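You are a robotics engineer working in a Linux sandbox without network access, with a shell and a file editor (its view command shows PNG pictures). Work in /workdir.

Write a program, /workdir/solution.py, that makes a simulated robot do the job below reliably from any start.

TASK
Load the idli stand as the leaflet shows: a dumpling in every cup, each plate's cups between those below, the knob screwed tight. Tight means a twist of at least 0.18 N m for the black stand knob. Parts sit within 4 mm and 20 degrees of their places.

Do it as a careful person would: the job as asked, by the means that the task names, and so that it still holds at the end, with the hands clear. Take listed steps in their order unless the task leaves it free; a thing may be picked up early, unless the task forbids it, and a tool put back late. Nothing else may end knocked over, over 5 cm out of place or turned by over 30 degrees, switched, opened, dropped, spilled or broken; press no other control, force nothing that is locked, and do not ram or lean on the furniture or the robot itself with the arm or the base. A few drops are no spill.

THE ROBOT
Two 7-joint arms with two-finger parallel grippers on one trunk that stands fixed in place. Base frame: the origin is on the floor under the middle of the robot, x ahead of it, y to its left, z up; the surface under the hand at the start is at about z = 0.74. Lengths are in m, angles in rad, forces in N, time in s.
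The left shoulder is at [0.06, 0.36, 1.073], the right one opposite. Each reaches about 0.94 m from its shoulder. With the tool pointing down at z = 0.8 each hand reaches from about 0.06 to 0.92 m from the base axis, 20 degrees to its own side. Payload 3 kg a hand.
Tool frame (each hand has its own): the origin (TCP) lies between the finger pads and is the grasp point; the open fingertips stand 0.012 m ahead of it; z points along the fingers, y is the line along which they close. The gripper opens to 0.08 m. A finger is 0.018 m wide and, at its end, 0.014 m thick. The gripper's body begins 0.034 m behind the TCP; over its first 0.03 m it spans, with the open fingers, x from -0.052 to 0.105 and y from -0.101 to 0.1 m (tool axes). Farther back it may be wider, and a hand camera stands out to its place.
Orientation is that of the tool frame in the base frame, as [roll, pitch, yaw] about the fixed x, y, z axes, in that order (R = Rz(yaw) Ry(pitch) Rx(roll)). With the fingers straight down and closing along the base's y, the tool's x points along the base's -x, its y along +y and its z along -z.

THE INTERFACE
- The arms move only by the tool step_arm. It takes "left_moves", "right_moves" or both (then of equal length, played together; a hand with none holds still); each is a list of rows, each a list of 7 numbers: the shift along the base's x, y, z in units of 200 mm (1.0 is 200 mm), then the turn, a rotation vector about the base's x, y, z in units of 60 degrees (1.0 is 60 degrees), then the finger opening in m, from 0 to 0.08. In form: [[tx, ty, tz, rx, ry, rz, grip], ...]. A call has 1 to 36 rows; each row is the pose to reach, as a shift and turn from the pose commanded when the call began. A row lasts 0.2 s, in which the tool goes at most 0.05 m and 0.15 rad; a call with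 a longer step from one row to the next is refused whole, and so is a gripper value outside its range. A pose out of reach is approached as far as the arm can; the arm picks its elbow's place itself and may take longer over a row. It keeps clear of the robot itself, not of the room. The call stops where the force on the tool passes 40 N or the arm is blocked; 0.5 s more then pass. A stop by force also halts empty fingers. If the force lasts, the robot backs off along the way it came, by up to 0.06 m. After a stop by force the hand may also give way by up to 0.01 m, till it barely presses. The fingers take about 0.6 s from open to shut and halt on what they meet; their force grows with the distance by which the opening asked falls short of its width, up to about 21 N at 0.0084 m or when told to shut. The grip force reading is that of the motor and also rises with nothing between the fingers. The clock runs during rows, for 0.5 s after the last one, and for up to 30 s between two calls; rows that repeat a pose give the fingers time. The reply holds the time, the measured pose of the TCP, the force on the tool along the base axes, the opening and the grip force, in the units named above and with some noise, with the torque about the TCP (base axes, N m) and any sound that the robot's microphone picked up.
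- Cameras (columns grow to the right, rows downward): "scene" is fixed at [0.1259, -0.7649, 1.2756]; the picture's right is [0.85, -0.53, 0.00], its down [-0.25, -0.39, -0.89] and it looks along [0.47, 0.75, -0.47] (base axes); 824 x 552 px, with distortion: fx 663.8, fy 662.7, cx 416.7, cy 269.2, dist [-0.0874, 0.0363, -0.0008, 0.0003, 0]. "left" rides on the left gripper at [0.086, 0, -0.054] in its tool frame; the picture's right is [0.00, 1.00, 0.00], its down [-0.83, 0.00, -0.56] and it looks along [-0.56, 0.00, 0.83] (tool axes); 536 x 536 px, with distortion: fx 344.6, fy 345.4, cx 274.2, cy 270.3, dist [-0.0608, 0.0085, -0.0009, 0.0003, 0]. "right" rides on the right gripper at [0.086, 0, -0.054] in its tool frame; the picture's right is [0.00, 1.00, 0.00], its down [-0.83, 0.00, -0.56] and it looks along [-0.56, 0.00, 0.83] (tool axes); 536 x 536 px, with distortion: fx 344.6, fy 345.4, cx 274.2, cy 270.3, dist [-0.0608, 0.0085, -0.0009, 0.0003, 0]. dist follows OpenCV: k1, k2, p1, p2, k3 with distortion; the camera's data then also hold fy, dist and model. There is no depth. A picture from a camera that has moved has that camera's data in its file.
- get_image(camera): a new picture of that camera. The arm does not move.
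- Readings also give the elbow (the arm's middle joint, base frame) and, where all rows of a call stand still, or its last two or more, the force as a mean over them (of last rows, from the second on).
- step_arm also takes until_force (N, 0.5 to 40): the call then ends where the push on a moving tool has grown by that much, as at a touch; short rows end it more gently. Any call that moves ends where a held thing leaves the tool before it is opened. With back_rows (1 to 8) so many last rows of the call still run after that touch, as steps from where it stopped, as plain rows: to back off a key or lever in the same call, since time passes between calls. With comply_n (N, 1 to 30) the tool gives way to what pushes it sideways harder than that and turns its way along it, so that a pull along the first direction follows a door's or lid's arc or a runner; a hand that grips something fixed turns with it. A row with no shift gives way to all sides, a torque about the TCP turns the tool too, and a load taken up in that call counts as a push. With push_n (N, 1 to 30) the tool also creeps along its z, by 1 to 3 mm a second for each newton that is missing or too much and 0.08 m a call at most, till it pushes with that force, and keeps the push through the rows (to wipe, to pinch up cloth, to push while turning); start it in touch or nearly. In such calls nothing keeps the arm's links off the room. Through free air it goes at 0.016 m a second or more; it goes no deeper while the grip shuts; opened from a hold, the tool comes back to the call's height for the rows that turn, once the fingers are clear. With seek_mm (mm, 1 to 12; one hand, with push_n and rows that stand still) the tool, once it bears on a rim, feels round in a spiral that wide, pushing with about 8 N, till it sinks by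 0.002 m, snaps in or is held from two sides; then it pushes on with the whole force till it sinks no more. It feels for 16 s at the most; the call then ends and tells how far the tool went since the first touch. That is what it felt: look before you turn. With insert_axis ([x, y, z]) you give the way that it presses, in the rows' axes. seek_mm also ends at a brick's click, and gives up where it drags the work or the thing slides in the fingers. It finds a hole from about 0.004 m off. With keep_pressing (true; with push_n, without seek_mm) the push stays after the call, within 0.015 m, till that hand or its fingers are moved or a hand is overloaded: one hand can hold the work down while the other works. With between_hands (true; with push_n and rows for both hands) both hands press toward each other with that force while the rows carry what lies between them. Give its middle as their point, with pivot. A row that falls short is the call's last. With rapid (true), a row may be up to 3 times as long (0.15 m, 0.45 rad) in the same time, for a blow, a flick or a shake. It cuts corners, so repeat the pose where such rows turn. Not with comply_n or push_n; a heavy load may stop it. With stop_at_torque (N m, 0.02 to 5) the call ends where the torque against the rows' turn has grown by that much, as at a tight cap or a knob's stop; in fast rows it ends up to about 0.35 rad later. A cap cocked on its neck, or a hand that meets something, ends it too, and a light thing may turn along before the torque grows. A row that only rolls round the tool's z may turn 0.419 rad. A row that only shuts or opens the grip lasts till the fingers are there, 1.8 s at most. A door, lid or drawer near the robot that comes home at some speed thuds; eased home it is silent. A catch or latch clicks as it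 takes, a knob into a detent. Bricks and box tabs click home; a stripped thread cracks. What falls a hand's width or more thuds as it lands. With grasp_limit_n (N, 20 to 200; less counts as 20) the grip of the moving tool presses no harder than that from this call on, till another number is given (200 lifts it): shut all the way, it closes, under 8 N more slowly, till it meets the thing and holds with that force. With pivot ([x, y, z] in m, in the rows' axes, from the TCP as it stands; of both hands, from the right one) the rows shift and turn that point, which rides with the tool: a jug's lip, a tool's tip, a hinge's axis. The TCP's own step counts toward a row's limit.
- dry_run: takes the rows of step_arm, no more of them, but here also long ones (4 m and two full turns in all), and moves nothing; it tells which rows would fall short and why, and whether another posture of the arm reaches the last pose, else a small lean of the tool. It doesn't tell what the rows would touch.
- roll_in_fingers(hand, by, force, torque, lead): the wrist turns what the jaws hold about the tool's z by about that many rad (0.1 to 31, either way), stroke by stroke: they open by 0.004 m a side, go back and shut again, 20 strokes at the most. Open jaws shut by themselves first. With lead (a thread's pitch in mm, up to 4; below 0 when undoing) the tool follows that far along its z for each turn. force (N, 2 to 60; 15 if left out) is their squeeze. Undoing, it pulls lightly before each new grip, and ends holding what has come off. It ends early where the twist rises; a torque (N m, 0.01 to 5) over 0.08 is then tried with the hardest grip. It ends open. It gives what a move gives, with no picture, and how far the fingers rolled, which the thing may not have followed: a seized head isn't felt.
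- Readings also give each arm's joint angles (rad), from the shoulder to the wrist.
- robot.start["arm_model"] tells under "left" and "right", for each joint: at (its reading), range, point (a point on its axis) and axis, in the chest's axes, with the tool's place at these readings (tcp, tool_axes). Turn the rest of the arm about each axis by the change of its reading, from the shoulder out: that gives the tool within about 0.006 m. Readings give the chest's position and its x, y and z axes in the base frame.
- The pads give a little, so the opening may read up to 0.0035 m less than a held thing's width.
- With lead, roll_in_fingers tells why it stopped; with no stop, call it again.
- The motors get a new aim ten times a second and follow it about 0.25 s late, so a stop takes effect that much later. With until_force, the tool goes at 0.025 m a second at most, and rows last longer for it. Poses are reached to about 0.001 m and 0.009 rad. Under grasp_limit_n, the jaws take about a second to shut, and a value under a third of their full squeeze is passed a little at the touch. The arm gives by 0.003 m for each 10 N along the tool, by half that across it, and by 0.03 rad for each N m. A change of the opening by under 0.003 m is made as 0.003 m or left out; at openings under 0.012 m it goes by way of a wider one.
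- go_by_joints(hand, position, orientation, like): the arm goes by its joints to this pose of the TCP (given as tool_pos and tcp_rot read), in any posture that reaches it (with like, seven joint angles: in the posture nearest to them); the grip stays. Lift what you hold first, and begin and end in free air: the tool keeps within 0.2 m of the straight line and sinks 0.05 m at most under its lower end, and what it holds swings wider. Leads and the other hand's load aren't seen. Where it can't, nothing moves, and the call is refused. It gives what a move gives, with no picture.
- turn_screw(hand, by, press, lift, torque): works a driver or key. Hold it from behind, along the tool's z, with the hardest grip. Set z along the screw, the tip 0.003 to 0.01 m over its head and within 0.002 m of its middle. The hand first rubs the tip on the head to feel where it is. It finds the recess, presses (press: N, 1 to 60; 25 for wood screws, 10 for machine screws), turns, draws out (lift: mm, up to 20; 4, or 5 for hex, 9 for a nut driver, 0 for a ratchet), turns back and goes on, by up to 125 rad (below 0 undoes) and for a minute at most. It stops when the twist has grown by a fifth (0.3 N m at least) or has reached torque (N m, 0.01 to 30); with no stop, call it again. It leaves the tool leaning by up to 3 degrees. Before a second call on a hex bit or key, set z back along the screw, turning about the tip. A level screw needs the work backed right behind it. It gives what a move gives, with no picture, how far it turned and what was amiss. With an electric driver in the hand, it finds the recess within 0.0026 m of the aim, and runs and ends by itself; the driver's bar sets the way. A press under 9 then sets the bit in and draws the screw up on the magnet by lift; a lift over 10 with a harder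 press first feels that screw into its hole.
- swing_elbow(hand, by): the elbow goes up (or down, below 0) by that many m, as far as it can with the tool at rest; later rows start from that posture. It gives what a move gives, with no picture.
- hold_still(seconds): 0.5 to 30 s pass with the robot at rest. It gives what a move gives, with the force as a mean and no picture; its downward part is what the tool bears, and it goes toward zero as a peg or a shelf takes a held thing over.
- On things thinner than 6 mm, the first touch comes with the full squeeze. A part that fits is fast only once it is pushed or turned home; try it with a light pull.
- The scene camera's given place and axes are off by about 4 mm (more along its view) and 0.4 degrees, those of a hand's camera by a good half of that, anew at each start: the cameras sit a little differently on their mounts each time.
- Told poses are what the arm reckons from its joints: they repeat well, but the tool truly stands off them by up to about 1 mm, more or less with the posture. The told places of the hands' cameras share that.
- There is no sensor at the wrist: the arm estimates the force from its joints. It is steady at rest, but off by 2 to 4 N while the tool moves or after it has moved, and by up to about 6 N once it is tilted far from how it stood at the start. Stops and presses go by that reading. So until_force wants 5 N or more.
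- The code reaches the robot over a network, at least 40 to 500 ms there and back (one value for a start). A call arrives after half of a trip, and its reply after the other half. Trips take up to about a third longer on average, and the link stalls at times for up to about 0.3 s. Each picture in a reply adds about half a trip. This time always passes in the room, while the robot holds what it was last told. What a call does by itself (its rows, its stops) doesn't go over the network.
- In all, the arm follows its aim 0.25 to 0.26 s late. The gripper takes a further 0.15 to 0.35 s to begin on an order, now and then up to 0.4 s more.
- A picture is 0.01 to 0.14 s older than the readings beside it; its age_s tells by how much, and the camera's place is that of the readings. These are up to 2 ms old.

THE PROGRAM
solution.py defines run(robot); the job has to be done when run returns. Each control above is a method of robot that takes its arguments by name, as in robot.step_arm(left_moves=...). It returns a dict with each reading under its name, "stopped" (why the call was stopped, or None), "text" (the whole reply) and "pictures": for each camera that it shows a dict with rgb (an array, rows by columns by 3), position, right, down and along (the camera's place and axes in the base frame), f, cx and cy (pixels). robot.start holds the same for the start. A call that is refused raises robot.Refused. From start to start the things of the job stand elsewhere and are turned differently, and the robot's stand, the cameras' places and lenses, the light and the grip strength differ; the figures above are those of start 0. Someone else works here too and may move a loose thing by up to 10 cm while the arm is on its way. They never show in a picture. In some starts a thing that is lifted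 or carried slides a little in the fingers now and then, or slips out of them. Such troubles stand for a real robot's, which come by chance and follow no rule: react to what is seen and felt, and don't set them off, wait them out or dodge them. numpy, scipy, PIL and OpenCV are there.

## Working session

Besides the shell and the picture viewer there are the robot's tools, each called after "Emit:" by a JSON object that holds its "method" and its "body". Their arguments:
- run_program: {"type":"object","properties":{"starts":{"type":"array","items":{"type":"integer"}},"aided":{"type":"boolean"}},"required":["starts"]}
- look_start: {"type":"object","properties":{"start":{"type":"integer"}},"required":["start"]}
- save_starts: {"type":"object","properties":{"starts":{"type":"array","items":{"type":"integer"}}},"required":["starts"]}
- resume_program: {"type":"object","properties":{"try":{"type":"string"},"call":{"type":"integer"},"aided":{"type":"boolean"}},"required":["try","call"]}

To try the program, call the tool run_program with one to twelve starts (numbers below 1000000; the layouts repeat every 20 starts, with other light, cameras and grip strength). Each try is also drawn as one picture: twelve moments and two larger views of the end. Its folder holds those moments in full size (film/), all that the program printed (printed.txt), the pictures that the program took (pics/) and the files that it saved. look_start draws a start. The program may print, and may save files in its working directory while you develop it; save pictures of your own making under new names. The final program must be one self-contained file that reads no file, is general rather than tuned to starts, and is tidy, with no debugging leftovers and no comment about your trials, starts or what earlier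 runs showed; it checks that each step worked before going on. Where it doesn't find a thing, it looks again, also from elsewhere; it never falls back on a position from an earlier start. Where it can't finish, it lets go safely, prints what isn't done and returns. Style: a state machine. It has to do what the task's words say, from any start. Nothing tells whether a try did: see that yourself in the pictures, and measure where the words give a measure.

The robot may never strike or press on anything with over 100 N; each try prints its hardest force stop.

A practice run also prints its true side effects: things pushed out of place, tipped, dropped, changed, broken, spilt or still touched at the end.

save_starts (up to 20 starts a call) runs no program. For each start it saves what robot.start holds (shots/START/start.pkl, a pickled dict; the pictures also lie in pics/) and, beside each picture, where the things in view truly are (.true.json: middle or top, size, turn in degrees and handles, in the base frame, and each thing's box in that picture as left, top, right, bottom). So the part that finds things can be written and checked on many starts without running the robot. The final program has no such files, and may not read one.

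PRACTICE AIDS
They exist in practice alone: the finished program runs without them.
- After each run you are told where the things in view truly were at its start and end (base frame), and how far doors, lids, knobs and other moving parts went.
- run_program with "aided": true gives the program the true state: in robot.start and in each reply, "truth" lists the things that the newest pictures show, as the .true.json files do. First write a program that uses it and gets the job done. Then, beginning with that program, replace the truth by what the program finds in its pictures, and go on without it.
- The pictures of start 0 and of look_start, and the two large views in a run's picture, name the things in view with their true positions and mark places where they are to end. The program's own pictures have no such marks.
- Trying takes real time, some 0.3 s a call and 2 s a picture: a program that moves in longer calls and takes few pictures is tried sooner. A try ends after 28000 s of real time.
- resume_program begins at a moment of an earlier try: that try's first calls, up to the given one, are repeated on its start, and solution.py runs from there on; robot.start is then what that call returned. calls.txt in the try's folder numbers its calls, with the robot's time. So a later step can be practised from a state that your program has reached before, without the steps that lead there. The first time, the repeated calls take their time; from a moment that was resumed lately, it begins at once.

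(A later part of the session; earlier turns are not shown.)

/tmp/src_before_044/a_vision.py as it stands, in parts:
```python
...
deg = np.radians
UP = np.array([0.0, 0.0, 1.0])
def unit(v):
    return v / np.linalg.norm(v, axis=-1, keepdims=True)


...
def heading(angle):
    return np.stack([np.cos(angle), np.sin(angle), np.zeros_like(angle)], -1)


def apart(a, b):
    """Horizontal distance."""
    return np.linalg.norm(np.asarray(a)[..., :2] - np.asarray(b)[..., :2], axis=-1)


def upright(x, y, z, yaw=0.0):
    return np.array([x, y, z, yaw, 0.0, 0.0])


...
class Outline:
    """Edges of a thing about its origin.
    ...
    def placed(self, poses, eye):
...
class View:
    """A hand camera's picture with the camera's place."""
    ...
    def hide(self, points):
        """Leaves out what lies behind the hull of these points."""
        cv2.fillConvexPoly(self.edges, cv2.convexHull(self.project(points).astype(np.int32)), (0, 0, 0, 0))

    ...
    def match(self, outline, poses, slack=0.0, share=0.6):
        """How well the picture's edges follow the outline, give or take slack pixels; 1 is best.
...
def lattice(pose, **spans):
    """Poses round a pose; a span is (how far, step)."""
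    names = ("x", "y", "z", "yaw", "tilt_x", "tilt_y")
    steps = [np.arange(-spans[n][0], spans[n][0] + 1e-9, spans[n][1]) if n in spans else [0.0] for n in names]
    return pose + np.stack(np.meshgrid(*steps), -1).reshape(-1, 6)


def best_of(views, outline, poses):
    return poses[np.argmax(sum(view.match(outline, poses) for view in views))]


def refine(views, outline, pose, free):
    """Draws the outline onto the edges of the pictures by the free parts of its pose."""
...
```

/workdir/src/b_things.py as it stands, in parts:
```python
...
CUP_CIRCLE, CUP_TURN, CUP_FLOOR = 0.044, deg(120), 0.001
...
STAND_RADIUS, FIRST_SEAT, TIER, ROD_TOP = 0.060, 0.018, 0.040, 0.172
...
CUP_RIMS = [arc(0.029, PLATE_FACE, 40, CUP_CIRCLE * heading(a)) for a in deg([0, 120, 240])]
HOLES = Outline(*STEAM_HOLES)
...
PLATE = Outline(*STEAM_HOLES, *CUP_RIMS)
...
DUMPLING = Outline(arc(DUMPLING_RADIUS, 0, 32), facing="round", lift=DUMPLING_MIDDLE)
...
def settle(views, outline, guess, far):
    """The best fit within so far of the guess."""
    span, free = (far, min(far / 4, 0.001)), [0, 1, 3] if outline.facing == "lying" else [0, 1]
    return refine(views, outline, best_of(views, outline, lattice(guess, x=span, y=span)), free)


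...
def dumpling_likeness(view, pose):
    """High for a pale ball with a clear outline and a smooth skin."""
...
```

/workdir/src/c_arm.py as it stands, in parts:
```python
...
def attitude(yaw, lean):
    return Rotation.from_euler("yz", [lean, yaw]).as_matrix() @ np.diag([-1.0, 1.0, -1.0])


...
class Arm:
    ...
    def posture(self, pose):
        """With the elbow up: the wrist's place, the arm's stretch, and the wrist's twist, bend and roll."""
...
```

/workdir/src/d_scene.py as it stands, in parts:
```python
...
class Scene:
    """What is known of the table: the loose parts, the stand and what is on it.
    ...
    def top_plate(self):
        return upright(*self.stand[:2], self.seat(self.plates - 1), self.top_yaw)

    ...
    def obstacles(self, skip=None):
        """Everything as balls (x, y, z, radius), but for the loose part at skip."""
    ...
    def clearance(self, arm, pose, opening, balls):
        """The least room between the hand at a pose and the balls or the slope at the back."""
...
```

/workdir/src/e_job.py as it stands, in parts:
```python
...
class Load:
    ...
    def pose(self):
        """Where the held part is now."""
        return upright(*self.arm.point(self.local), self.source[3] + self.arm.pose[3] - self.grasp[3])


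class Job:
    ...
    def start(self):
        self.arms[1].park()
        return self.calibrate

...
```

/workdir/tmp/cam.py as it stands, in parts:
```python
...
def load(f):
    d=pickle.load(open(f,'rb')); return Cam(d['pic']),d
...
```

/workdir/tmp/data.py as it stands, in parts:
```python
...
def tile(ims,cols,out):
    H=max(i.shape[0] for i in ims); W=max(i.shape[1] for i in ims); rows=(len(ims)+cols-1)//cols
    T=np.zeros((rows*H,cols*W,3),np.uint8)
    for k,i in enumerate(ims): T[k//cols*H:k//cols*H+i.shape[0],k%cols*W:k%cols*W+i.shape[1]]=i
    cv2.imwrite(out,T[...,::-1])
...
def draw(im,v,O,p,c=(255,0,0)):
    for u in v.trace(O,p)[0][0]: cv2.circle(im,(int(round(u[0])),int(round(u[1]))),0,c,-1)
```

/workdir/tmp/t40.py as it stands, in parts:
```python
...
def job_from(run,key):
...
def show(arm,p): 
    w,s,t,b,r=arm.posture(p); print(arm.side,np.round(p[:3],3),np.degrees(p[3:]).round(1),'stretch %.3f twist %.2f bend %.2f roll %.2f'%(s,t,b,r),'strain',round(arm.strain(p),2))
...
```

```bash
cd /workdir/tmp; cat > t51.py <<'E'
from data import *
from e_job import *
np.set_printoptions(precision=1,suppress=True,linewidth=200)
X=[]
for run in sorted(glob.glob('/workdir/runs/'+sys.argv[1])):
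    TR=pickle.load(open(run+'/tr.pkl','rb'))
    for k,t in enumerate(TR):
        if t['tag']!='held': continue
        lift,free=TR[k-1],TR[k+1]; sc=t['snap']['scene']; ld=t['snap']['load']
        def dump(t): 
            c=[x for x in t['truth'] if 'dump' in x['name']]; return min(c,key=lambda x:np.linalg.norm(np.array(x['centre'])-t['pos']))
        Ps=[x for tt in TR if tt['snap']['scene']['plates']==sc['plates'] and abs(tt['call']-t['call'])<3 for x in tt['truth'] if 'plate' in x['name'] and apart(x['centre'],sc['stand'])<0.02 and abs(x['centre'][2]-(0.73+0.04*sc['plates']))<0.01]
        if not Ps: continue
        P=Ps[0]; cups=np.array(P['centre'])+0.044*heading(deg(P['yaw']+90+np.array([0,120,240])))
        a,b,c=dump(lift),dump(t),dump(free); cup=cups[apart(cups,b['centre']).argmin()]
        h=heading(t['pose'][3]); F=np.array([h,np.cross(UP,h),UP]); est=np.array(sc['stand'][:3])+0.044*heading(sc['top_yaw']+CUP_TURN*np.arange(3)); est=est[apart(est,cup).argmin()]
        inhand=lambda t,d:(np.array(d['centre'])-t['pos'])@t['axes']
        exp=ld['local']+0.017*attitude(0,ld['grasp'][4])[2]
        row=np.r_[(inhand(lift,a)-exp)*1e3,(inhand(t,b)-exp)*1e3,(F@(est-cup))[:2]*1e3,(F@(t['pos']-t['pose'][:3]))*1e3,(F@(b['centre']-cup))*1e3,(F@(np.array(c['centre'])-b['centre']))[:2]*1e3,(F@(c['centre']-cup))[:2]*1e3]
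        X.append(row); print(run[-7:],t['call'],'lean %3.0f %3.0f'%tuple(np.degrees([ld['grasp'][4],t['pose'][4]])),'inhand',row[:3],row[3:6],'cupest',row[6:8],'arm',row[8:11],'held',row[11:14],'tilt',b['tilt'],'jump',row[14:16],'end',row[16:])
X=np.array(X); np.set_printoptions(precision=2); print(X.mean(0)); print(X.std(0))
E
python t51.py '046_*'; grep -v "wedge\| held \| q \| grip dump" ../runs/046_start17/log.txt | sed -n 12,50p | cut -c1-200
```

```text
start16 89 lean  12  12 inhand [-94.  -46.9 185. ] [115.6 120.1  44.1] cupest [0.3 0. ] arm [ 0.4  0.1 -0.1] held [-45.8 126.5  -9. ] tilt 0 jump [0. 0.] end [-45.8 126.5]
start16 117 lean  12  12 inhand [ 0.4 -0.6 -0.1] [ 0.7 -0.2  0. ] cupest [0.4 0.8] arm [ 0.2  0.5 -0.5] held [-0.  1. 11.] tilt 0 jump [0. 0.] end [-0.  1.]
start16 145 lean  12  12 inhand [-105.2   27.4  183.3] [30.3 68.6 10.7] cupest [-0.9 -0.3] arm [-0.2  0.3  0.2] held [-0.9 -0.5  7. ] tilt 0 jump [0. 0.] end [-0.9 -0.5]
start16 215 lean  12  12 inhand [ -0.3  54.7 205.9] [62.2 43.4 57.3] cupest [-1.1 -0.1] arm [-0.8  0.6 -0.7] held [  1.5  43.3 -33. ] tilt 0 jump [0. 0.] end [ 1.5 43.3]
start16 243 lean  12  12 inhand [-0.4 -0.4 -0.5] [-0.2 -0.5 -0. ] cupest [0.4 0.2] arm [ 0.3  0.2 -0. ] held [ 0.8 -0.1 11. ] tilt 0 jump [0.9 0.5] end [1.7 0.4]
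start16 270 lean  12  12 inhand [-0.2 -1.3 -0.8] [-1.   0.2 -0.9] cupest [-0.4  0.9] arm [-0.4 -0.4 -0.3] held [ 0.4  0.7 11. ] tilt 0 jump [0. 0.] end [0.4 0.7]
start16 497 lean  12  12 inhand [ 0.1 -0.2 -0.5] [-0.5 -0.9 -0.1] cupest [0.6 0.8] arm [ 0.2 -0.  -0.5] held [ 1.4 -0.1 11. ] tilt 0 jump [0. 0.] end [ 1.4 -0.1]
start16 524 lean  12  12 inhand [ 0.4 -0.  -0.3] [ 1.1 -0.4  0.3] cupest [0.3 1.1] arm [ 0.2  0.1 -0.3] held [-0.7  0.8 11. ] tilt 0 jump [ 0.6 -0.8] end [-0.1  0.1]
start16 551 lean  12  12 inhand [ 0.1 -0.8  0. ] [-0.9  0.2 -0.5] cupest [ 0.1 -0.7] arm [ 0.1 -0.5 -0.2] held [ 1.1 -1.  12. ] tilt 0 jump [-1.  0.] end [ 0.1 -1. ]
start17 89 lean  12  12 inhand [-27.7  71.2 199.7] [ 72.3 156.1  35.3] cupest [-0.2 -2.5] arm [0.3 0.4 0.3] held [ -2.  160.4  -9. ] tilt 0 jump [0. 0.] end [ -2.  160.4]
start17 117 lean  12  12 inhand [-84.8  53.9 187.4] [-179.2  -11.8  -17.7] cupest [1.4 1.2] arm [-0.3  0.7 -0.1] held [180.1 -10.1  -9. ] tilt 0 jump [0. 0.] end [180.1 -10.1]
start17 145 lean  12  12 inhand [ 0.4  0.3 -1.4] [ 0.3  0.3 -1.7] cupest [-0.8  1.2] arm [-0.2 -0.3 -0.6] held [-0.9  1.2 11. ] tilt 0 jump [0. 0.] end [-0.9  1.2]
start17 326 lean  12  12 inhand [-84.2 -53.5 187.8] [-10.3  43.3  42. ] cupest [-1.2  0.7] arm [-0.2  0.2  0.5] held [ 37.2 -22.  -33. ] tilt 0 jump [0. 0.] end [ 37.2 -22. ]
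start17 354 lean  12  12 inhand [-0.1  0.5 -0.7] [ 0.4  0.1 -1. ] cupest [ 0.  -0.2] arm [ 0.1 -0.5 -0.2] held [-0.  -0.6 11. ] tilt 0 jump [0.9 0.5] end [ 0.8 -0.1]
start17 382 lean  12  12 inhand [ 0.2  0.1 -1.6] [-0.2  0.1 -0.9] cupest [0.6 0.6] arm [-0.   0.8  0.1] held [ 0.9  1.5 11. ] tilt 0 jump [0. 0.] end [0.9 1.5]
start17 598 lean  12  12 inhand [-0.8  0.9 -1.7] [-1.1  0.5 -1.8] cupest [ 0. -1.] arm [-0.7  0.6 -0.3] held [ 0.8  0.  11. ] tilt 0 jump [ 0.6 -0.8] end [ 1.5 -0.7]
start17 625 lean  12  12 inhand [ 0.4 -0.7 -0.7] [ 0.3 -0.8 -1.1] cupest [1.4 0.3] arm [-0.7 -0.2 -0.2] held [ 0.6 -0.8 11. ] tilt 0 jump [0. 0.] end [ 0.6 -0.8]
start17 652 lean  12  12 inhand [-0.8 -0.3 -1.5] [-0.8  0.  -1.2] cupest [ 2.5 -1.3] arm [-0.8 -0.4 -0.1] held [ 2.7 -1.7 11. ] tilt 0 jump [0. 0.] end [ 2.7 -1.7]
start21 103 lean  12  12 inhand [ 1.2 -0.2  0.7] [ 1.4 -0.1  0.6] cupest [-2.6 -0.8] arm [0.1 0.8 0.4] held [-4.  -0.1 11. ] tilt 0 jump [0.9 0.4] end [-3.1  0.4]
start21 131 lean  12  12 inhand [-0.7 -0.3  0.4] [-0.9 -0.4  0.4] cupest [-0.8 -1.1] arm [-0.8 -1.  -0. ] held [-0.8 -2.5 10. ] tilt 0 jump [0. 0.] end [-0.8 -2.5]
start21 160 lean  12  12 inhand [ 1.9  0.6 -0.1] [2.8 1.  0.5] cupest [-0.6 -0.2] arm [ 0.3 -0.3 -0.2] held [-3.1  0.5 10. ] tilt 0 jump [0. 0.] end [-3.1  0.5]
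start21 228 lean  12  12 inhand [ 14.8 -43.3 206.5] [-11.  -40.4  40.8] cupest [-0.9 -0. ] arm [-0.2  0.5 -0.1] held [  1.2 -39.8 -33. ] tilt 0 jump [0. 0.] end [  1.2 -39.8]
start21 255 lean  12  12 inhand [  1.1  59.7 203.6] [ 29.3 -17.8  49.3] cupest [-1.6  0.8] arm [ 0.2 -0.1 -0.1] held [ 35.6 -22.8 -33. ] tilt 0 jump [0. 0.] end [ 35.6 -22.8]
start21 295 lean  12  12 inhand [ 25.7 -15.7 209.5] [ 30.8 -11.4  50.8] cupest [-0.3  0.6] arm [0.3 0.3 0.7] held [-40.7 -10.2 -33. ] tilt 0 jump [0. 0.] end [-40.7 -10.2]
start21 363 lean  12  12 inhand [-0.5 -0.2  0.9] [ 0.2 -0.   0.5] cupest [-0.7 -0.3] arm [0.6 0.3 0.4] held [-0.5 -0.  11. ] tilt 0 jump [0.9 0.3] end [0.5 0.3]
start21 390 lean  12  12 inhand [-0.2 -0.6  0.8] [-0.4 -0.   0. ] cupest [-1.1 -0.5] arm [-0.4  0.5 -0.1] held [-1.1 -0.  11. ] tilt 0 jump [0. 0.] end [-1.1 -0. ]
start21 417 lean  12  24 inhand [ 0.7 -0.7  0.6] [0.3 0.3 0.4] cupest [0.5 0.7] arm [ 0.8 -0.8 -0. ] held [ 4.4  0.1 11. ] tilt 12 jump [-4.1 -0.3] end [ 0.3 -0.1]
start21 504 lean  12  12 inhand [ 2.9  0.1 -1.3] [ 2.2 -0.4 -1.1] cupest [ 0.6 -0.5] arm [ 1.  -0.3  0.1] held [-0.3 -1.2 11. ] tilt 0 jump [-1.  -0.2] end [-1.3 -1.4]
start21 531 lean  12  12 inhand [-0.  -0.2 -2.1] [-0.   0.5 -1.8] cupest [ 1.7 -0.2] arm [-0.8 -0.7 -0.1] held [ 1.3 -0.5 11. ] tilt 0 jump [0. 0.] end [ 1.3 -0.5]
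start21 559 lean  12  12 inhand [ 0.9  0.5 -1.3] [ 0.6  0.1 -1.5] cupest [1.3 0.6] arm [-0.6  0.3  0.5] held [ 0.4  1.  12. ] tilt 0 jump [0. 0.] end [0.4 1. ]
[-11.63   3.46  58.58   4.81  11.66  10.06  -0.03   0.03  -0.07   0.05  -0.06   5.65   7.44   1.53  -0.04  -0.01   5.61   7.43]
[32.55 27.14 90.46 43.53 38.91 20.28  1.06  0.83  0.47  0.49  0.34 35.57 38.62 16.54  0.87  0.26 35.57 38.62]
  70 approach dumpling left [0.582 -0.184 0.743 0] [-180 12] -180 [-2.16 0.324 0 0]
  86 cup 0 0.8724 [-35 12] [-1.19 -0.382 0]
  95 inspect dumpling dz -1.784 yaw 0.8727 at [539 -40.7] [0.731] [0.692 0.208 0.331] off [1.26 0 0] collar 0.1187 knob 0.05775 1000
  98 approach dumpling left [0.519 -0.189 0.743 0] [-140 12] -140 [-0.427 1.76 0 0]
 114 cup 2 0.818 [-85 12] [-1.79 1.2 0]
 123 inspect dumpling dz -0.8524 yaw -0.3959 at [538 -40.8] [0.831] [0.745 0.233 0.598] off [0.322 0 1.29] collar 0.001963 knob 0.1196 1010
 126 approach dumpling left [0.531 0.133 0.743 0] [-35 12] -35 [1.44 0.322 0 0]
 142 cup 1 1.939 [-205 12] [-0.0653 0.619 0]
 151 inspect dumpling dz -0.6837 yaw -0.4821 at [536 -39.9] [0.855] [0.861 0.749 0.707] off [0.675 1.8 3.3] collar 0.05113 knob 0.02794 1110
 154 approach spacer left [0.638 -0.0278 0.739 0] [-165 0] -165 None
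 158 approach spacer right [0.644 -0.0627 0.739 0] [-30 38] -35 None
 158 TROUBLE approach: the spacer is not where it was
 176 survey {'plate': 3, 'spacer': 3, 'dumpling': 9, 'knob': 1, 'toppled spacer': 0} [0.535 -0.0386 0.739] 0.7531
 178 inspect None dz -0.6901 yaw -0.3619 at [538 -40.1] [0.84] [0.701 0.883 0.615] off [0.666 0.549 1.82] collar 0.1164 knob 0.07657 1110
 182 approach spacer right [0.65 -0.118 0.739 0] [90 38] 100 [-0.802 -0.229 0.265 0]
 185   ! grip step_arm stopped in row 2 (right hand): the arm was blocked (forearm on something outside); the commanded pose is now the measured one [] [([-0.6, 1.3, -0.3], 0.0316, 0.2, 0.7711)]
 185 TROUBLE grip: the fingers met something on the way down to the spacer
 196   ! survey go_by_joints None [] []
 204 survey {'plate': 3, 'spacer': 3, 'dumpling': 9, 'knob': 1, 'toppled spacer': 0} [0.535 -0.0411 0.739] 0.7531
 206 inspect None dz -0.8729 yaw -0.2837 at [537 -42.4] [0.845] [0.707 0.871 0.629] off [0.525 0.428 1.51] collar 0.1049 knob 0.07614 1110
 210 approach spacer right [0.65 -0.118 0.739 0] [90 38] 100 [-0.448 0.0123 0.265 0]
 214 grip spacer 0 0 26.6 [651 -114 770]
 214 TROUBLE grip: the fingers did not close on the spacer
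 217 TROUBLE recover: the right arm stopped: the pose was not reached
 235 survey {'plate': 3, 'spacer': 3, 'dumpling': 9, 'knob': 1, 'toppled spacer': 0} [0.535 -0.0414 0.739] 0.7531
 237 inspect None dz -0.9896 yaw -0.285 at [537 -42.6] [0.844] [0.712 0.87 0.615] off [0.29 0.435 1.51] collar 0.1239 knob 0.0844 1110
 240 approach spacer left [0.441 0.2 0.743 0] [-100 38] -120 [1.7 0.0983 0 0]
 244 grip spacer 0.0168 0 33.7 [443 201 767]
 244 down spacer 0.0168 0 33.7 0.7 [0.0141 0.229 0.0552]
 247 load spacer [-0.204 0.11 0.434] [0 0 0] [0.833]
 247 rod True [-0.893 0.902] [0 0.187] [0.501] [0.41]
 251 poke [0.113 -0.141 -10] [-1.6, -1.0, -0.3]
 252 down True [0.0412 -0.492 0.155] None [0.5, 0.2, -0.6]
 257 inspect spacer dz -0.9609 yaw -0.3249 at [537 -43] [0.821] [0.697 0.846 0.54] off [0.456 0.159 1.6] collar 0.6737 knob -0.005412 1111
 260 inspect spacer dz -0.6987 yaw -0.3716 at [535 -42.8] [0.804] [0.855 0.667 0.58] off [0.585 2.52 2.26] collar 0.6988 knob 0.03679 1111
 264 approach plate right [0.472 -0.39 0.742 0.294] [60 38] 102.8 [-0.0606 4.72 1.96 0.209]
 268 grip plate 0.0183 0 34 [473 -386 773]
 268 down plate 0.0183 0 34 -1 [0.943 -0.722 0.196]
 271 load plate [0.294 0.31 -0.61] [0.259 -0.0878 0.218] [0.831]
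```

```bash
cd /workdir/tmp; ls ../runs/046_start17/film; sed -n '178,220p' ../runs/046_start17/calls.txt | tr '\n' ';'; grep -E "^ *(17[89]|18[0-9]|20[0-9]|21[0-9]) " ../runs/046_start17/log.txt | cut -c1-260; python - <<'E'
from t40 import *
j=job_from('046_start17',(182,'grip')); l=j.load; show(l.arm,l.grasp); w=l.arm.posture(l.grasp)[0]; print('wrist',w,'stand',j.scene.stand, j.scene.clearance(l.arm,l.grasp,0.032,j.scene.obstacles(skip=l.source)))
st=pickle.load(open('/workdir/shots/0/start.pkl','rb')); print(st['arm_model']['right'])
import cv2
TR=pickle.load(open('/workdir/runs/046_start21/tr.pkl','rb')); TR2=pickle.load(open('/workdir/runs/046_start17/tr.pkl','rb'))
tile([TR[k]['pic']['rgb'] for k in (1,2,7)]+[TR2[k]['pic']['rgb'] for k in (-2,-1,-5)],3,'m.png')
E
```

```text
00_0s.png
01_38s.png
02_90s.png
03_136s.png
04_199s.png
05_278s.png
06_435s.png
07_613s.png
08_773s.png
09_906s.png
10_1118s.png
11_1257s.png
178 340.4 s get_image;179 346.6 s step_arm;180 350.4 s step_arm;181 354.8 s step_arm;182 354.9 s get_image;183 357.8 s step_arm;184 359.5 s step_arm;185 360.5 s step_arm;186 362.8 s step_arm;187 366.0 s step_arm;188 366.1 s get_image;189 371.1 s step_arm;190 371.2 s get_image;191 376.9 s step_arm;192 377.0 s get_image;193 382.3 s step_arm;194 382.4 s get_image;195 388.1 s step_arm;196 389.8 s go_by_joints;197 392.0 s step_arm;198 392.1 s get_image;199 397.0 s step_arm;200 397.1 s get_image;201 401.8 s step_arm;202 401.9 s get_image;203 407.0 s step_arm;204 407.1 s get_image;205 413.3 s step_arm;206 413.4 s get_image;207 419.3 s step_arm;208 422.4 s step_arm;209 426.8 s step_arm;210 426.9 s get_image;211 429.9 s step_arm;212 431.6 s step_arm;213 432.8 s step_arm;214 433.8 s step_arm;215 435.4 s step_arm;216 436.4 s step_arm;217 438.6 s step_arm;218 439.9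 s step_arm;219 443.1 s step_arm;220 443.2 s get_image; 178 inspect None dz -0.6901 yaw -0.3619 at [538 -40.1] [0.84] [0.701 0.883 0.615] off [0.666 0.549 1.82] collar 0.1164 knob 0.07657 1110
 178 q left [0.253 0.29 0.464 1.99 -0.176 1.04 -0.063]
 182 approach spacer right [0.65 -0.118 0.739 0] [90 38] 100 [-0.802 -0.229 0.265 0]
 185   ! grip step_arm stopped in row 2 (right hand): the arm was blocked (forearm on something outside); the commanded pose is now the measured one [] [([-0.6, 1.3, -0.3], 0.0316, 0.2, 0.7711)]
 185 TROUBLE grip: the fingers met something on the way down to the spacer
 204 survey {'plate': 3, 'spacer': 3, 'dumpling': 9, 'knob': 1, 'toppled spacer': 0} [0.535 -0.0411 0.739] 0.7531
 206 inspect None dz -0.8729 yaw -0.2837 at [537 -42.4] [0.845] [0.707 0.871 0.629] off [0.525 0.428 1.51] collar 0.1049 knob 0.07614 1110
 206 q left [0.276 0.288 0.442 1.98 -0.169 1.04 -0.063]
 210 approach spacer right [0.65 -0.118 0.739 0] [90 38] 100 [-0.448 0.0123 0.265 0]
 214 grip spacer 0 0 26.6 [651 -114 770]
 214 TROUBLE grip: the fingers did not close on the spacer
 217 TROUBLE recover: the right arm stopped: the pose was not reached
right [ 0.649 -0.118  0.763] [90. 38.] stretch 0.629 twist 0.44 bend 1.19 roll -0.67 strain 0.07
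wrist [ 0.59427016 -0.04502468  0.96884818] stand [ 0.53778287 -0.04013565  0.73930951  0.          0.          0.        ] 0.0022773447819584344
{'at': [0.2152, -0.01292, 0.07226, 2.1129, 0.00052, 1.04161, 0.28693], 'range': [[-2.86234, 2.86234], [-1.72788, 1.72788], [-2.86234, 2.86234], [0.10472, 3.03687], [-2.86234, 2.86234], [-0.57596, 3.12414], [-3.64774, 2.07694]], 'point': [[0.06, -0.36, 0.0], [0.06, -0.36, 0.0], [0.056, -0.3609, 0.316], [0.1351, -0.3375, 0.317], [0.493, -0.2318, 0.1944], [0.493, -0.2318, 0.1944], [0.5774, -0.2069, 0.0874]], 'axis': [[0.0, 0.0, 1.0], [-0.2136, 0.9769, 0.0], [-0.0126, -0.0028, 0.9999], [-0.2836, 0.9589, -0.0009], [0.8279, 0.2444, -0.5048], [-0.2834, 0.959, -0.0005], [0.0001, -0.0005, -1.0]], 'slides': [False, False, False, False, False, False, False], 'tcp': [0.5774, -0.2069, -0.0126], 'tool_axes': [[-1.0, -0.0004, -0.0001], [-0.0004, 1.0, -0.0005], [0.0001, -0.0005, -1.0]]}
```

View /workdir/tmp/m.png

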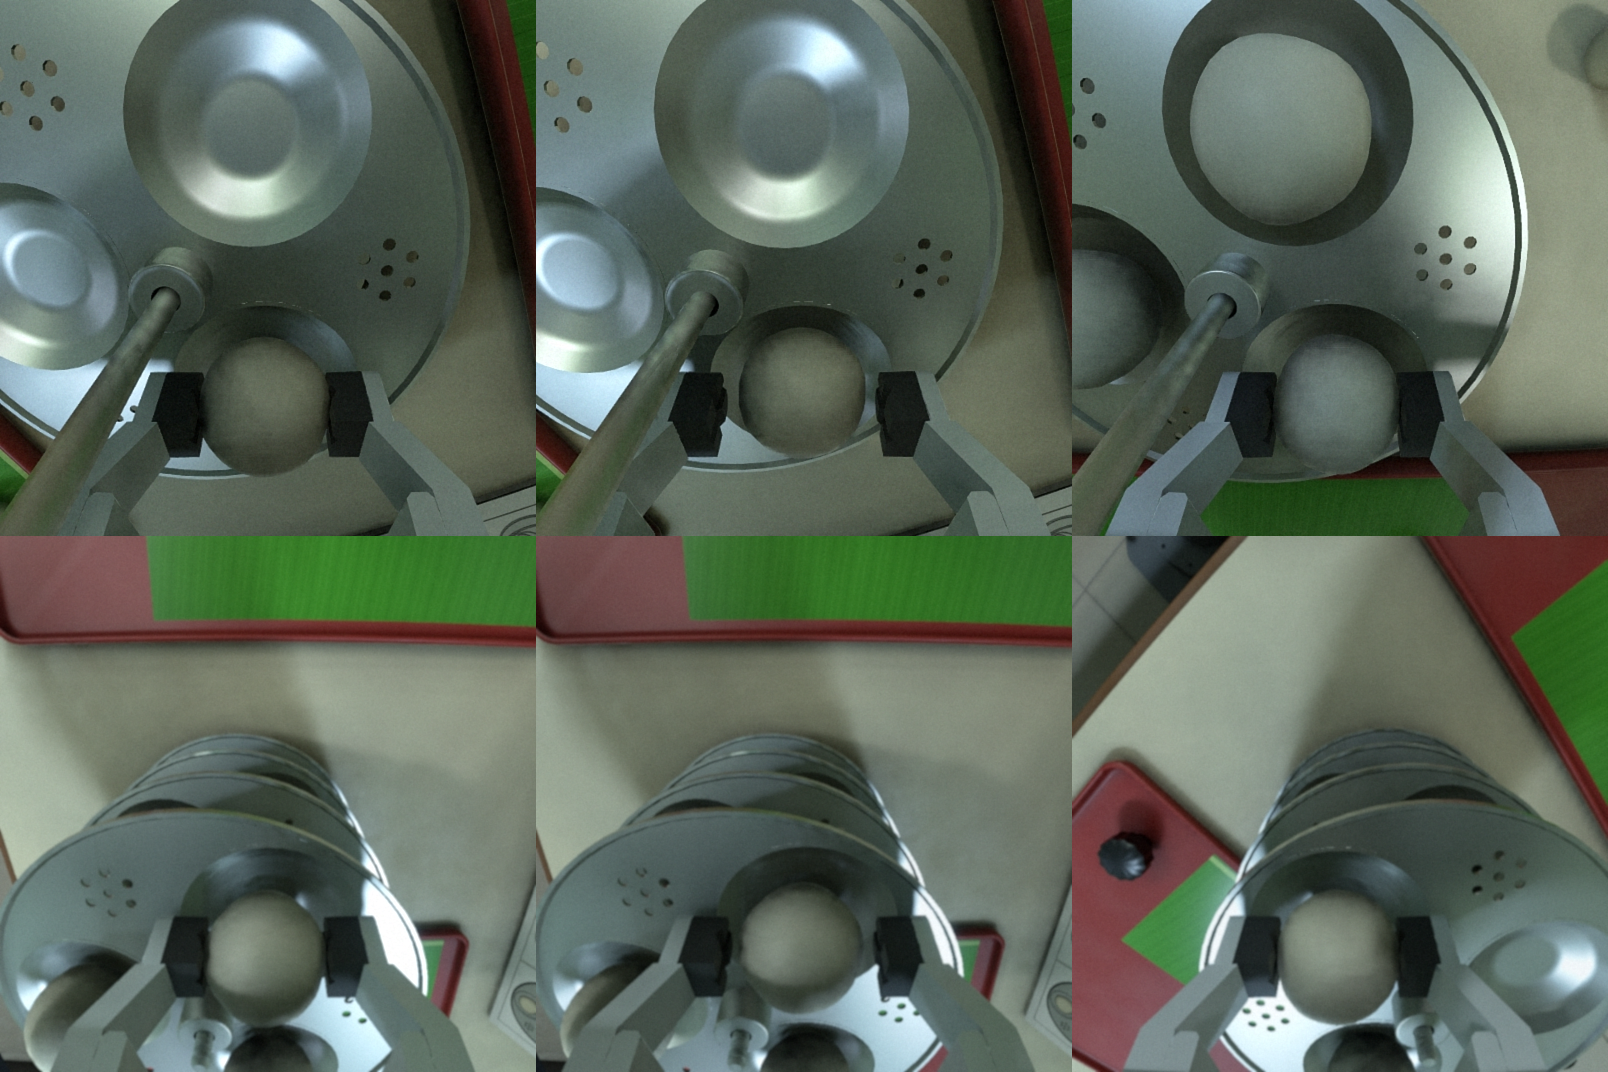

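```bash
cd /workdir/tmp; cat > t52.py <<'E'
"""Where the rod's top stood relative to the wrist in executed poses."""
from t40 import *
def frame(arm,pose):
    axes = attitude(*pose[3:])
    tool, flange = axes[:, 2], pose[:3] - 0.207 * axes[:, 2]
    wrist, stretch, *_ = arm.posture(pose); way=unit(wrist-arm.shoulder)
    dip = np.arccos(np.clip((stretch ** 2 + 0.393 ** 2 - 0.327 ** 2) / (0.786 * stretch), -1, 1)) + deg(12)
    forearm = np.cos(dip) * way - np.sin(dip) * unit(UP - way[2] * way)
    ax=unit(np.cross(forearm,tool)); return wrist,forearm,ax
out=[]
for run in sorted(glob.glob('/workdir/runs/04[126]_*')):
    S=pickle.load(open(run+'/dev.pkl','rb'))['snaps']; j=job_from(run.split('/')[-1],next(k for k in S if k[1]=='approach'))
    for k,s in S.items():
        if k[1] not in('release','grip'): continue
        arm=j.arms[s['arm']=='right']; arm.aim=s['arms'][s['arm']=='right']['aim']; pose=arm.pose if k[1]=='release' else s['load']['grasp']
        w,f,a=frame(arm,pose); r=s['scene']['stand'][:3]+ROD_TOP*UP-w
        out.append((run[-11:],k,s['load']['kind'],s['arm'],r@a,r@f,np.linalg.norm(r-(r@a)*a),np.linalg.norm(r)))
def cap(o,lo,hi): return np.hypot(o[4]-np.clip(o[4],lo,hi),o[6])
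for name,lo,hi in(('plus',-0.02,0.085),('minus',-0.085,0.02)):
    print(name)
    for o in sorted(out,key=lambda o:cap(o,lo,hi))[:9]: print('  ',o[:4],np.round(o[4:],3),round(cap(o,lo,hi),3))
E
python t52.py
cat > t53.py <<'E'
from data import *
from e_job import *
np.set_printoptions(precision=1,suppress=True,linewidth=200)
X=[];ims=[]
for run in sorted(glob.glob('/workdir/runs/046_*')):
    TR=pickle.load(open(run+'/tr.pkl','rb'))
    for k,t in enumerate(TR):
        if t['tag']!='held': continue
        sc=t['snap']['scene']; ld=t['snap']['load']; s=Scene(); s.__dict__.update(sc)
        v=View(t['pic'],t['pos'],t['axes'],t['gap'],t['mount']); guess=upright(*t['pos']+t['axes']@ld['local'])
        ball=settle([v],DUMPLING,guess,0.004); like=dumpling_likeness(v,ball)
        v.hide(DUMPLING.placed(ball,v.eye)[0][0])
        p=refine([v],PLATE,best_of([v],PLATE,lattice(s.top_plate(),x=(0.004,0.0005),y=(0.004,0.0005),yaw=(deg(2),deg(1)))),[0,1,3])
        cups=p[:3]+0.044*heading(p[3]+CUP_TURN*np.arange(3)); cup=cups[apart(cups,ball).argmin()]
        h=heading(t['pose'][3]); F=np.array([h,np.cross(UP,h)]); est=F@(ball[:3]-cup)*1e3
        b=min([x for x in t['truth'] if 'dump' in x['name']],key=lambda x:np.linalg.norm(np.array(x['centre'])-t['pos']))
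        Ps=[x for tt in TR if tt['snap']['scene']['plates']==sc['plates'] and abs(tt['call']-t['call'])<3 for x in tt['truth'] if 'plate' in x['name'] and apart(x['centre'],sc['stand'])<0.02 and abs(x['centre'][2]-(0.73+0.04*sc['plates']))<0.01]
        true=np.full(2,np.nan)
        if Ps and np.linalg.norm(np.array(b['centre'])-t['pos'])<0.012:
            P=Ps[0]; C=np.array(P['centre'])+0.044*heading(deg(P['yaw']+90+np.array([0,120,240]))); true=F@(b['centre']-C[apart(C,b['centre']).argmin()])*1e3; X.append(np.r_[est-true,true])
        print(run[-7:],t['call'],'est',est,'true',true,'err',est-true,'like %.2f plate %.2f %.2f'%(like,v.match(PLATE,p)[0],v.match(PLATE,p,share=0.15)[0]),'dplate',(p-s.top_plate())[:2]*1e3,'dball',F@(ball-guess)[:3]*1e3)
X=np.array(X); np.set_printoptions(precision=2); print(X.mean(0),X.std(0))
E
python t53.py
```

```text
plus
   ('046_start17', (182, 'grip'), 'spacer', 'right') [0.069 0.012 0.043 0.081] 0.043
   ('046_start17', (210, 'grip'), 'spacer', 'right') [0.068 0.01  0.044 0.081] 0.044
   ('046_start17', (70, 'grip'), 'dumpling', 'left') [0.066 0.02  0.067 0.094] 0.067
   ('042_start24', (96, 'grip'), 'dumpling', 'left') [0.102 0.048 0.083 0.132] 0.085
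   ('042_start18', (71, 'grip'), 'dumpling', 'left') [0.083 0.032 0.09  0.123] 0.09
   ('046_start16', (70, 'grip'), 'dumpling', 'left') [0.116 0.025 0.088 0.145] 0.093
   ('042_start21', (87, 'release'), 'dumpling', 'left') [-0.014  0.074  0.094  0.095] 0.094
   ('042_start24', (88, 'release'), 'dumpling', 'left') [-0.016  0.086  0.094  0.095] 0.094
   ('042_start20', (86, 'release'), 'dumpling', 'left') [-0.021  0.078  0.094  0.096] 0.094
minus
   ('046_start17', (182, 'grip'), 'spacer', 'right') [0.069 0.012 0.043 0.081] 0.065
   ('046_start17', (210, 'grip'), 'spacer', 'right') [0.068 0.01  0.044 0.081] 0.065
   ('042_start19', (143, 'grip'), 'spacer', 'left') [-0.087  0.04   0.069  0.111] 0.069
   ('046_start17', (70, 'grip'), 'dumpling', 'left') [0.066 0.02  0.067 0.094] 0.081
   ('041_start15', (162, 'grip'), 'spacer', 'left') [-0.086  0.029  0.088  0.123] 0.088
   ('041_start14', (118, 'release'), 'dumpling', 'left') [-0.072  0.085  0.091  0.116] 0.091
   ('042_start19', (135, 'release'), 'dumpling', 'left') [-0.065  0.087  0.091  0.112] 0.091
   ('042_start21', (119, 'grip'), 'dumpling', 'left') [-0.152  0.051  0.064  0.165] 0.093
   ('042_start21', (87, 'release'), 'dumpling', 'left') [-0.014  0.074  0.094  0.095] 0.094
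start16 89 est [1.6 1.1] true [nan nan] err [nan nan] like 0.62 plate 0.34 0.34 dplate [-0.1 -1.2] dball [ 1.8 -0. ]
start16 117 est [ 2.3 -0.1] true [-0.  1.] err [ 2.3 -1.1] like 0.66 plate 0.31 0.31 dplate [-1.  -0.9] dball [ 2.8 -1.6]
start16 145 est [ 1.6 -1.3] true [nan nan] err [nan nan] like 0.51 plate 0.31 0.31 dplate [-1.3 -1.6] dball [2.2 0.2]
start16 215 est [0.4 0.2] true [nan nan] err [nan nan] like 0.73 plate 0.47 0.47 dplate [-0.3  1.2] dball [ 2.2 -0.5]
start16 243 est [ 1.6 -1.2] true [ 0.8 -0.1] err [ 0.7 -1.1] like 0.46 plate 0.28 0.28 dplate [1.  0.2] dball [ 2.  -0.7]
start16 270 est [ 1.2 -1. ] true [0.4 0.7] err [ 0.8 -1.6] like 0.44 plate 0.39 0.39 dplate [-0.7 -0.9] dball [2.6 0. ]
start16 361 est [ 0.5 -1.3] true [nan nan] err [nan nan] like 0.64 plate 0.42 0.42 dplate [0.8 0.4] dball [ 1.7 -1.3]
start16 388 est [0.1 0.5] true [nan nan] err [nan nan] like 0.69 plate 0.38 0.38 dplate [0.6 1.1] dball [ 1.7 -0.4]
start16 416 est [1.4 0.5] true [nan nan] err [nan nan] like 0.52 plate 0.61 0.61 dplate [-0.4  0. ] dball [ 1.5 -0.3]
start16 497 est [ 1.8 -0.9] true [ 1.4 -0.1] err [ 0.3 -0.8] like 0.67 plate 0.32 0.39 dplate [ 1.1 -0.4] dball [ 2.3 -0.3]
start16 524 est [ 0.2 -1.4] true [-0.7  0.8] err [ 0.9 -2.2] like 0.51 plate 0.35 0.35 dplate [0.4 0.4] dball [ 0.2 -1. ]
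start16 551 est [1.2 0.7] true [ 1.1 -1. ] err [0.1 1.7] like 0.56 plate 0.35 0.48 dplate [-0.9 -2. ] dball [ 2.9 -0.3]
start17 89 est [0.7 0.2] true [nan nan] err [nan nan] like 0.62 plate 0.56 0.56 dplate [-0.   0.2] dball [0.1 0. ]
start17 117 est [0.4 1.6] true [nan nan] err [nan nan] like 0.59 plate 0.51 0.51 dplate [-0.5  0.2] dball [0.3 0.2]
start17 145 est [0.8 0.8] true [-0.9  1.2] err [ 1.7 -0.4] like 0.64 plate 0.46 0.46 dplate [-0.4 -0.1] dball [1.2 1.3]
start17 326 est [-0.   0.4] true [nan nan] err [nan nan] like 0.70 plate 0.38 0.38 dplate [-0.1  0.9] dball [1.1 0.1]
start17 354 est [ 0.3 -1.4] true [-0.  -0.6] err [ 0.4 -0.8] like 0.61 plate 0.53 0.53 dplate [0.2 0.5] dball [ 0.  -0.5]
start17 382 est [2.4 0.4] true [0.9 1.5] err [ 1.5 -1.1] like 0.42 plate 0.49 0.49 dplate [ 0.8 -0.4] dball [1.9 0.3]
start17 451 est [ 2.1 -0. ] true [nan nan] err [nan nan] like 0.51 plate 0.32 0.32 dplate [-0.2 -0.1] dball [ 2.  -0.1]
start17 479 est [0.  0.3] true [nan nan] err [nan nan] like 0.61 plate 0.34 0.34 dplate [0.1 0.9] dball [1.5 0.3]
start17 508 est [ 4.5 -0.7] true [nan nan] err [nan nan] like 0.65 plate 0.60 0.60 dplate [ 0.6 -0.1] dball [ 4.5 -0.1]
start17 598 est [ 2.8 -1.8] true [0.8 0. ] err [ 1.9 -1.9] like 0.72 plate 0.44 0.44 dplate [0.7 1.6] dball [ 3.1 -0.5]
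start17 625 est [ 1.3 -1.3] true [ 0.6 -0.8] err [ 0.7 -0.6] like 0.75 plate 0.48 0.66 dplate [0.1 1.4] dball [ 1.6 -0.4]
start17 652 est [ 2.5 -0.1] true [ 2.7 -1.7] err [-0.2  1.5] like 0.62 plate 0.32 0.50 dplate [0.4 0.3] dball [2.6 0. ]
start21 103 est [-2.4 -0.4] true [-4.  -0.1] err [ 1.7 -0.3] like 0.56 plate 0.37 0.37 dplate [ 3.4 -0.3] dball [0.8 0.1]
start21 131 est [-1.  -2.3] true [-0.8 -2.5] err [-0.3  0.2] like 0.42 plate 0.52 0.52 dplate [-1.3 -1.5] dball [ 1.7 -0.9]
start21 160 est [-0.7  0.5] true [-3.1  0.5] err [2.5 0. ] like 0.61 plate 0.45 0.48 dplate [-0.2  2.2] dball [1.2 0.9]
start21 228 est [ 0.1 -0.4] true [nan nan] err [nan nan] like 0.65 plate 0.32 0.32 dplate [-3.   0.4] dball [2.8 0.5]
start21 255 est [-3.4 -0.3] true [nan nan] err [nan nan] like 0.56 plate 0.40 0.40 dplate [ 2.1 -1.2] dball [-1.2 -0.6]
start21 295 est [2.  1.5] true [nan nan] err [nan nan] like 0.50 plate 0.45 0.52 dplate [-0.   1.8] dball [3.  0.1]
start21 363 est [ 0.8 -0.6] true [-0.5 -0. ] err [ 1.3 -0.5] like 0.54 plate 0.32 0.32 dplate [ 1.2 -0.2] dball [ 1.4 -0.6]
start21 390 est [ 1.1 -0.8] true [-1.1 -0. ] err [ 2.2 -0.7] like 0.56 plate 0.35 0.35 dplate [ 1.4 -0.5] dball [ 1.8 -0.4]
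start21 417 est [4.4 0.2] true [4.4 0.1] err [-0.1  0.1] like 0.66 plate 0.53 0.53 dplate [0.4 0.5] dball [3.9 0.6]
start21 504 est [-0.3 -1.9] true [-0.3 -1.2] err [ 0.1 -0.7] like 0.55 plate 0.37 0.57 dplate [1.8 0.8] dball [ 0.3 -0.1]
start21 531 est [ 2.5 -0.1] true [ 1.3 -0.5] err [1.2 0.4] like 0.63 plate 0.21 0.46 dplate [-0.2  0.7] dball [4.1 0.6]
start21 559 est [ 0.5 -0.4] true [0.4 1. ] err [ 0.1 -1.4] like 0.53 plate 0.29 0.43 dplate [-0.6 -0.9] dball [ 2.2 -0.2]
[ 0.94 -0.55  0.16 -0.08] [0.85 0.96 1.74 0.97]
```

```bash
cd /workdir/tmp; cat > t54.py <<'E'
from data import *
from e_job import *
np.set_printoptions(precision=1,suppress=True,linewidth=200)
X=[];ims=[]
for run in sorted(glob.glob('/workdir/runs/046_*')):
    TR=pickle.load(open(run+'/tr.pkl','rb'))
    for k,t in enumerate(TR):
        if t['tag']!='held': continue
        sc=t['snap']['scene']; ld=t['snap']['load']; s=Scene(); s.__dict__.update(sc)
        v=View(t['pic'],t['pos'],t['axes'],t['gap'],t['mount']); guess=upright(*t['pos']+t['axes']@ld['local'])
        ball=settle([v],DUMPLING,guess,0.004)
        v.hide(DUMPLING.placed(ball,v.eye)[0][0])
        p=refine([v],PLATE,best_of([v],PLATE,lattice(s.top_plate(),x=(0.004,0.0005),y=(0.004,0.0005),z=(0.002,0.001),yaw=(deg(2),deg(1)))),[0,1,2,3])
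        im=t['pic']['rgb'].copy(); draw(im,v,PLATE,p); draw(im,v,DUMPLING,ball,(0,255,0)); ims.append(im[130:,:])
        print(run[-7:],t['call'],v.match(PLATE,p).round(2),v.match(HOLES,p,share=0.1).round(2),v.match(Outline(*CUP_RIMS),p,share=0.1).round(2),(p-s.top_plate())[:3]*1e3)
tile([cv2.resize(ims[k],None,fx=1.45,fy=1.45,interpolation=cv2.INTER_CUBIC) for k in (1,10,26,21)],2,'m.png')
E
python t54.py
```

```text
start16 89 [0.7] [0.7] [0.8] [ 0.1 -0.3  1.8]
start16 117 [0.7] [0.7] [0.8] [-0.5 -0.1  2.3]
start16 145 [0.7] [0.7] [0.8] [-1.  -0.7  2.1]
start16 215 [0.7] [0.5] [0.9] [-0.1  0.4  1.5]
start16 243 [0.5] [0.4] [0.7] [0.  0.1 2. ]
start16 270 [0.7] [0.6] [0.8] [-0.3 -0.3  1.7]
start16 361 [0.7] [0.5] [0.9] [ 0.3 -0.1  1.6]
start16 388 [0.6] [0.5] [0.7] [-0.1  0.5  1.8]
start16 416 [0.7] [0.6] [0.9] [-0.  -0.2  1.1]
start16 497 [0.6] [0.8] [0.7] [0.1 0.1 1.9]
start16 524 [0.6] [0.5] [0.7] [0.2 0.  1.6]
start16 551 [0.4] [0.5] [0.6] [ 0.1 -0.7  1.9]
start17 89 [0.8] [0.8] [0.8] [0.1 0.6 1.2]
start17 117 [0.8] [0.7] [0.8] [-0.6  0.7  1.3]
start17 145 [0.7] [0.7] [0.8] [0.3 0.1 1.5]
start17 326 [0.6] [0.4] [0.8] [0.3 0.3 1.6]
start17 354 [0.6] [0.4] [0.8] [-0.2  0.6  1.2]
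start17 382 [0.6] [0.6] [0.8] [0.8 0.2 1.2]
start17 451 [0.6] [0.5] [0.8] [ 0.2 -0.8  1.9]
start17 479 [0.6] [0.5] [0.7] [-0.7  0.6  1.7]
start17 508 [0.8] [0.7] [0.8] [ 0.  -0.1  1.7]
start17 598 [0.7] [0.6] [0.8] [0.4 1.3 1.4]
start17 625 [0.6] [0.8] [0.7] [-0.8  1.7  1.1]
start17 652 [0.3] [0.6] [0.5] [1.3 1.9 2.1]
start21 103 [0.7] [0.6] [0.8] [ 2.4 -0.   1.7]
start21 131 [0.8] [0.8] [0.8] [-0.8 -1.7  1.3]
start21 160 [0.7] [0.9] [0.8] [0.3 1.5 2.1]
start21 228 [0.5] [0.6] [0.5] [-1.2  0.2  1.7]
start21 255 [0.6] [0.6] [0.7] [ 1.3 -0.3  1.8]
start21 295 [0.5] [0.7] [0.6] [0.  0.8 1.5]
start21 363 [0.6] [0.5] [0.7] [0.6 0.  1.6]
start21 390 [0.6] [0.6] [0.6] [ 0.6 -0.9  2.2]
start21 417 [0.8] [0.8] [0.9] [-0.1  0.2  1.9]
start21 504 [0.5] [0.8] [0.7] [0.6 0.4 1.7]
start21 531 [0.3] [0.6] [0.7] [ 0.4 -0.1  1.7]
start21 559 [0.4] [0.4] [0.7] [-0.   0.2  1.7]
```

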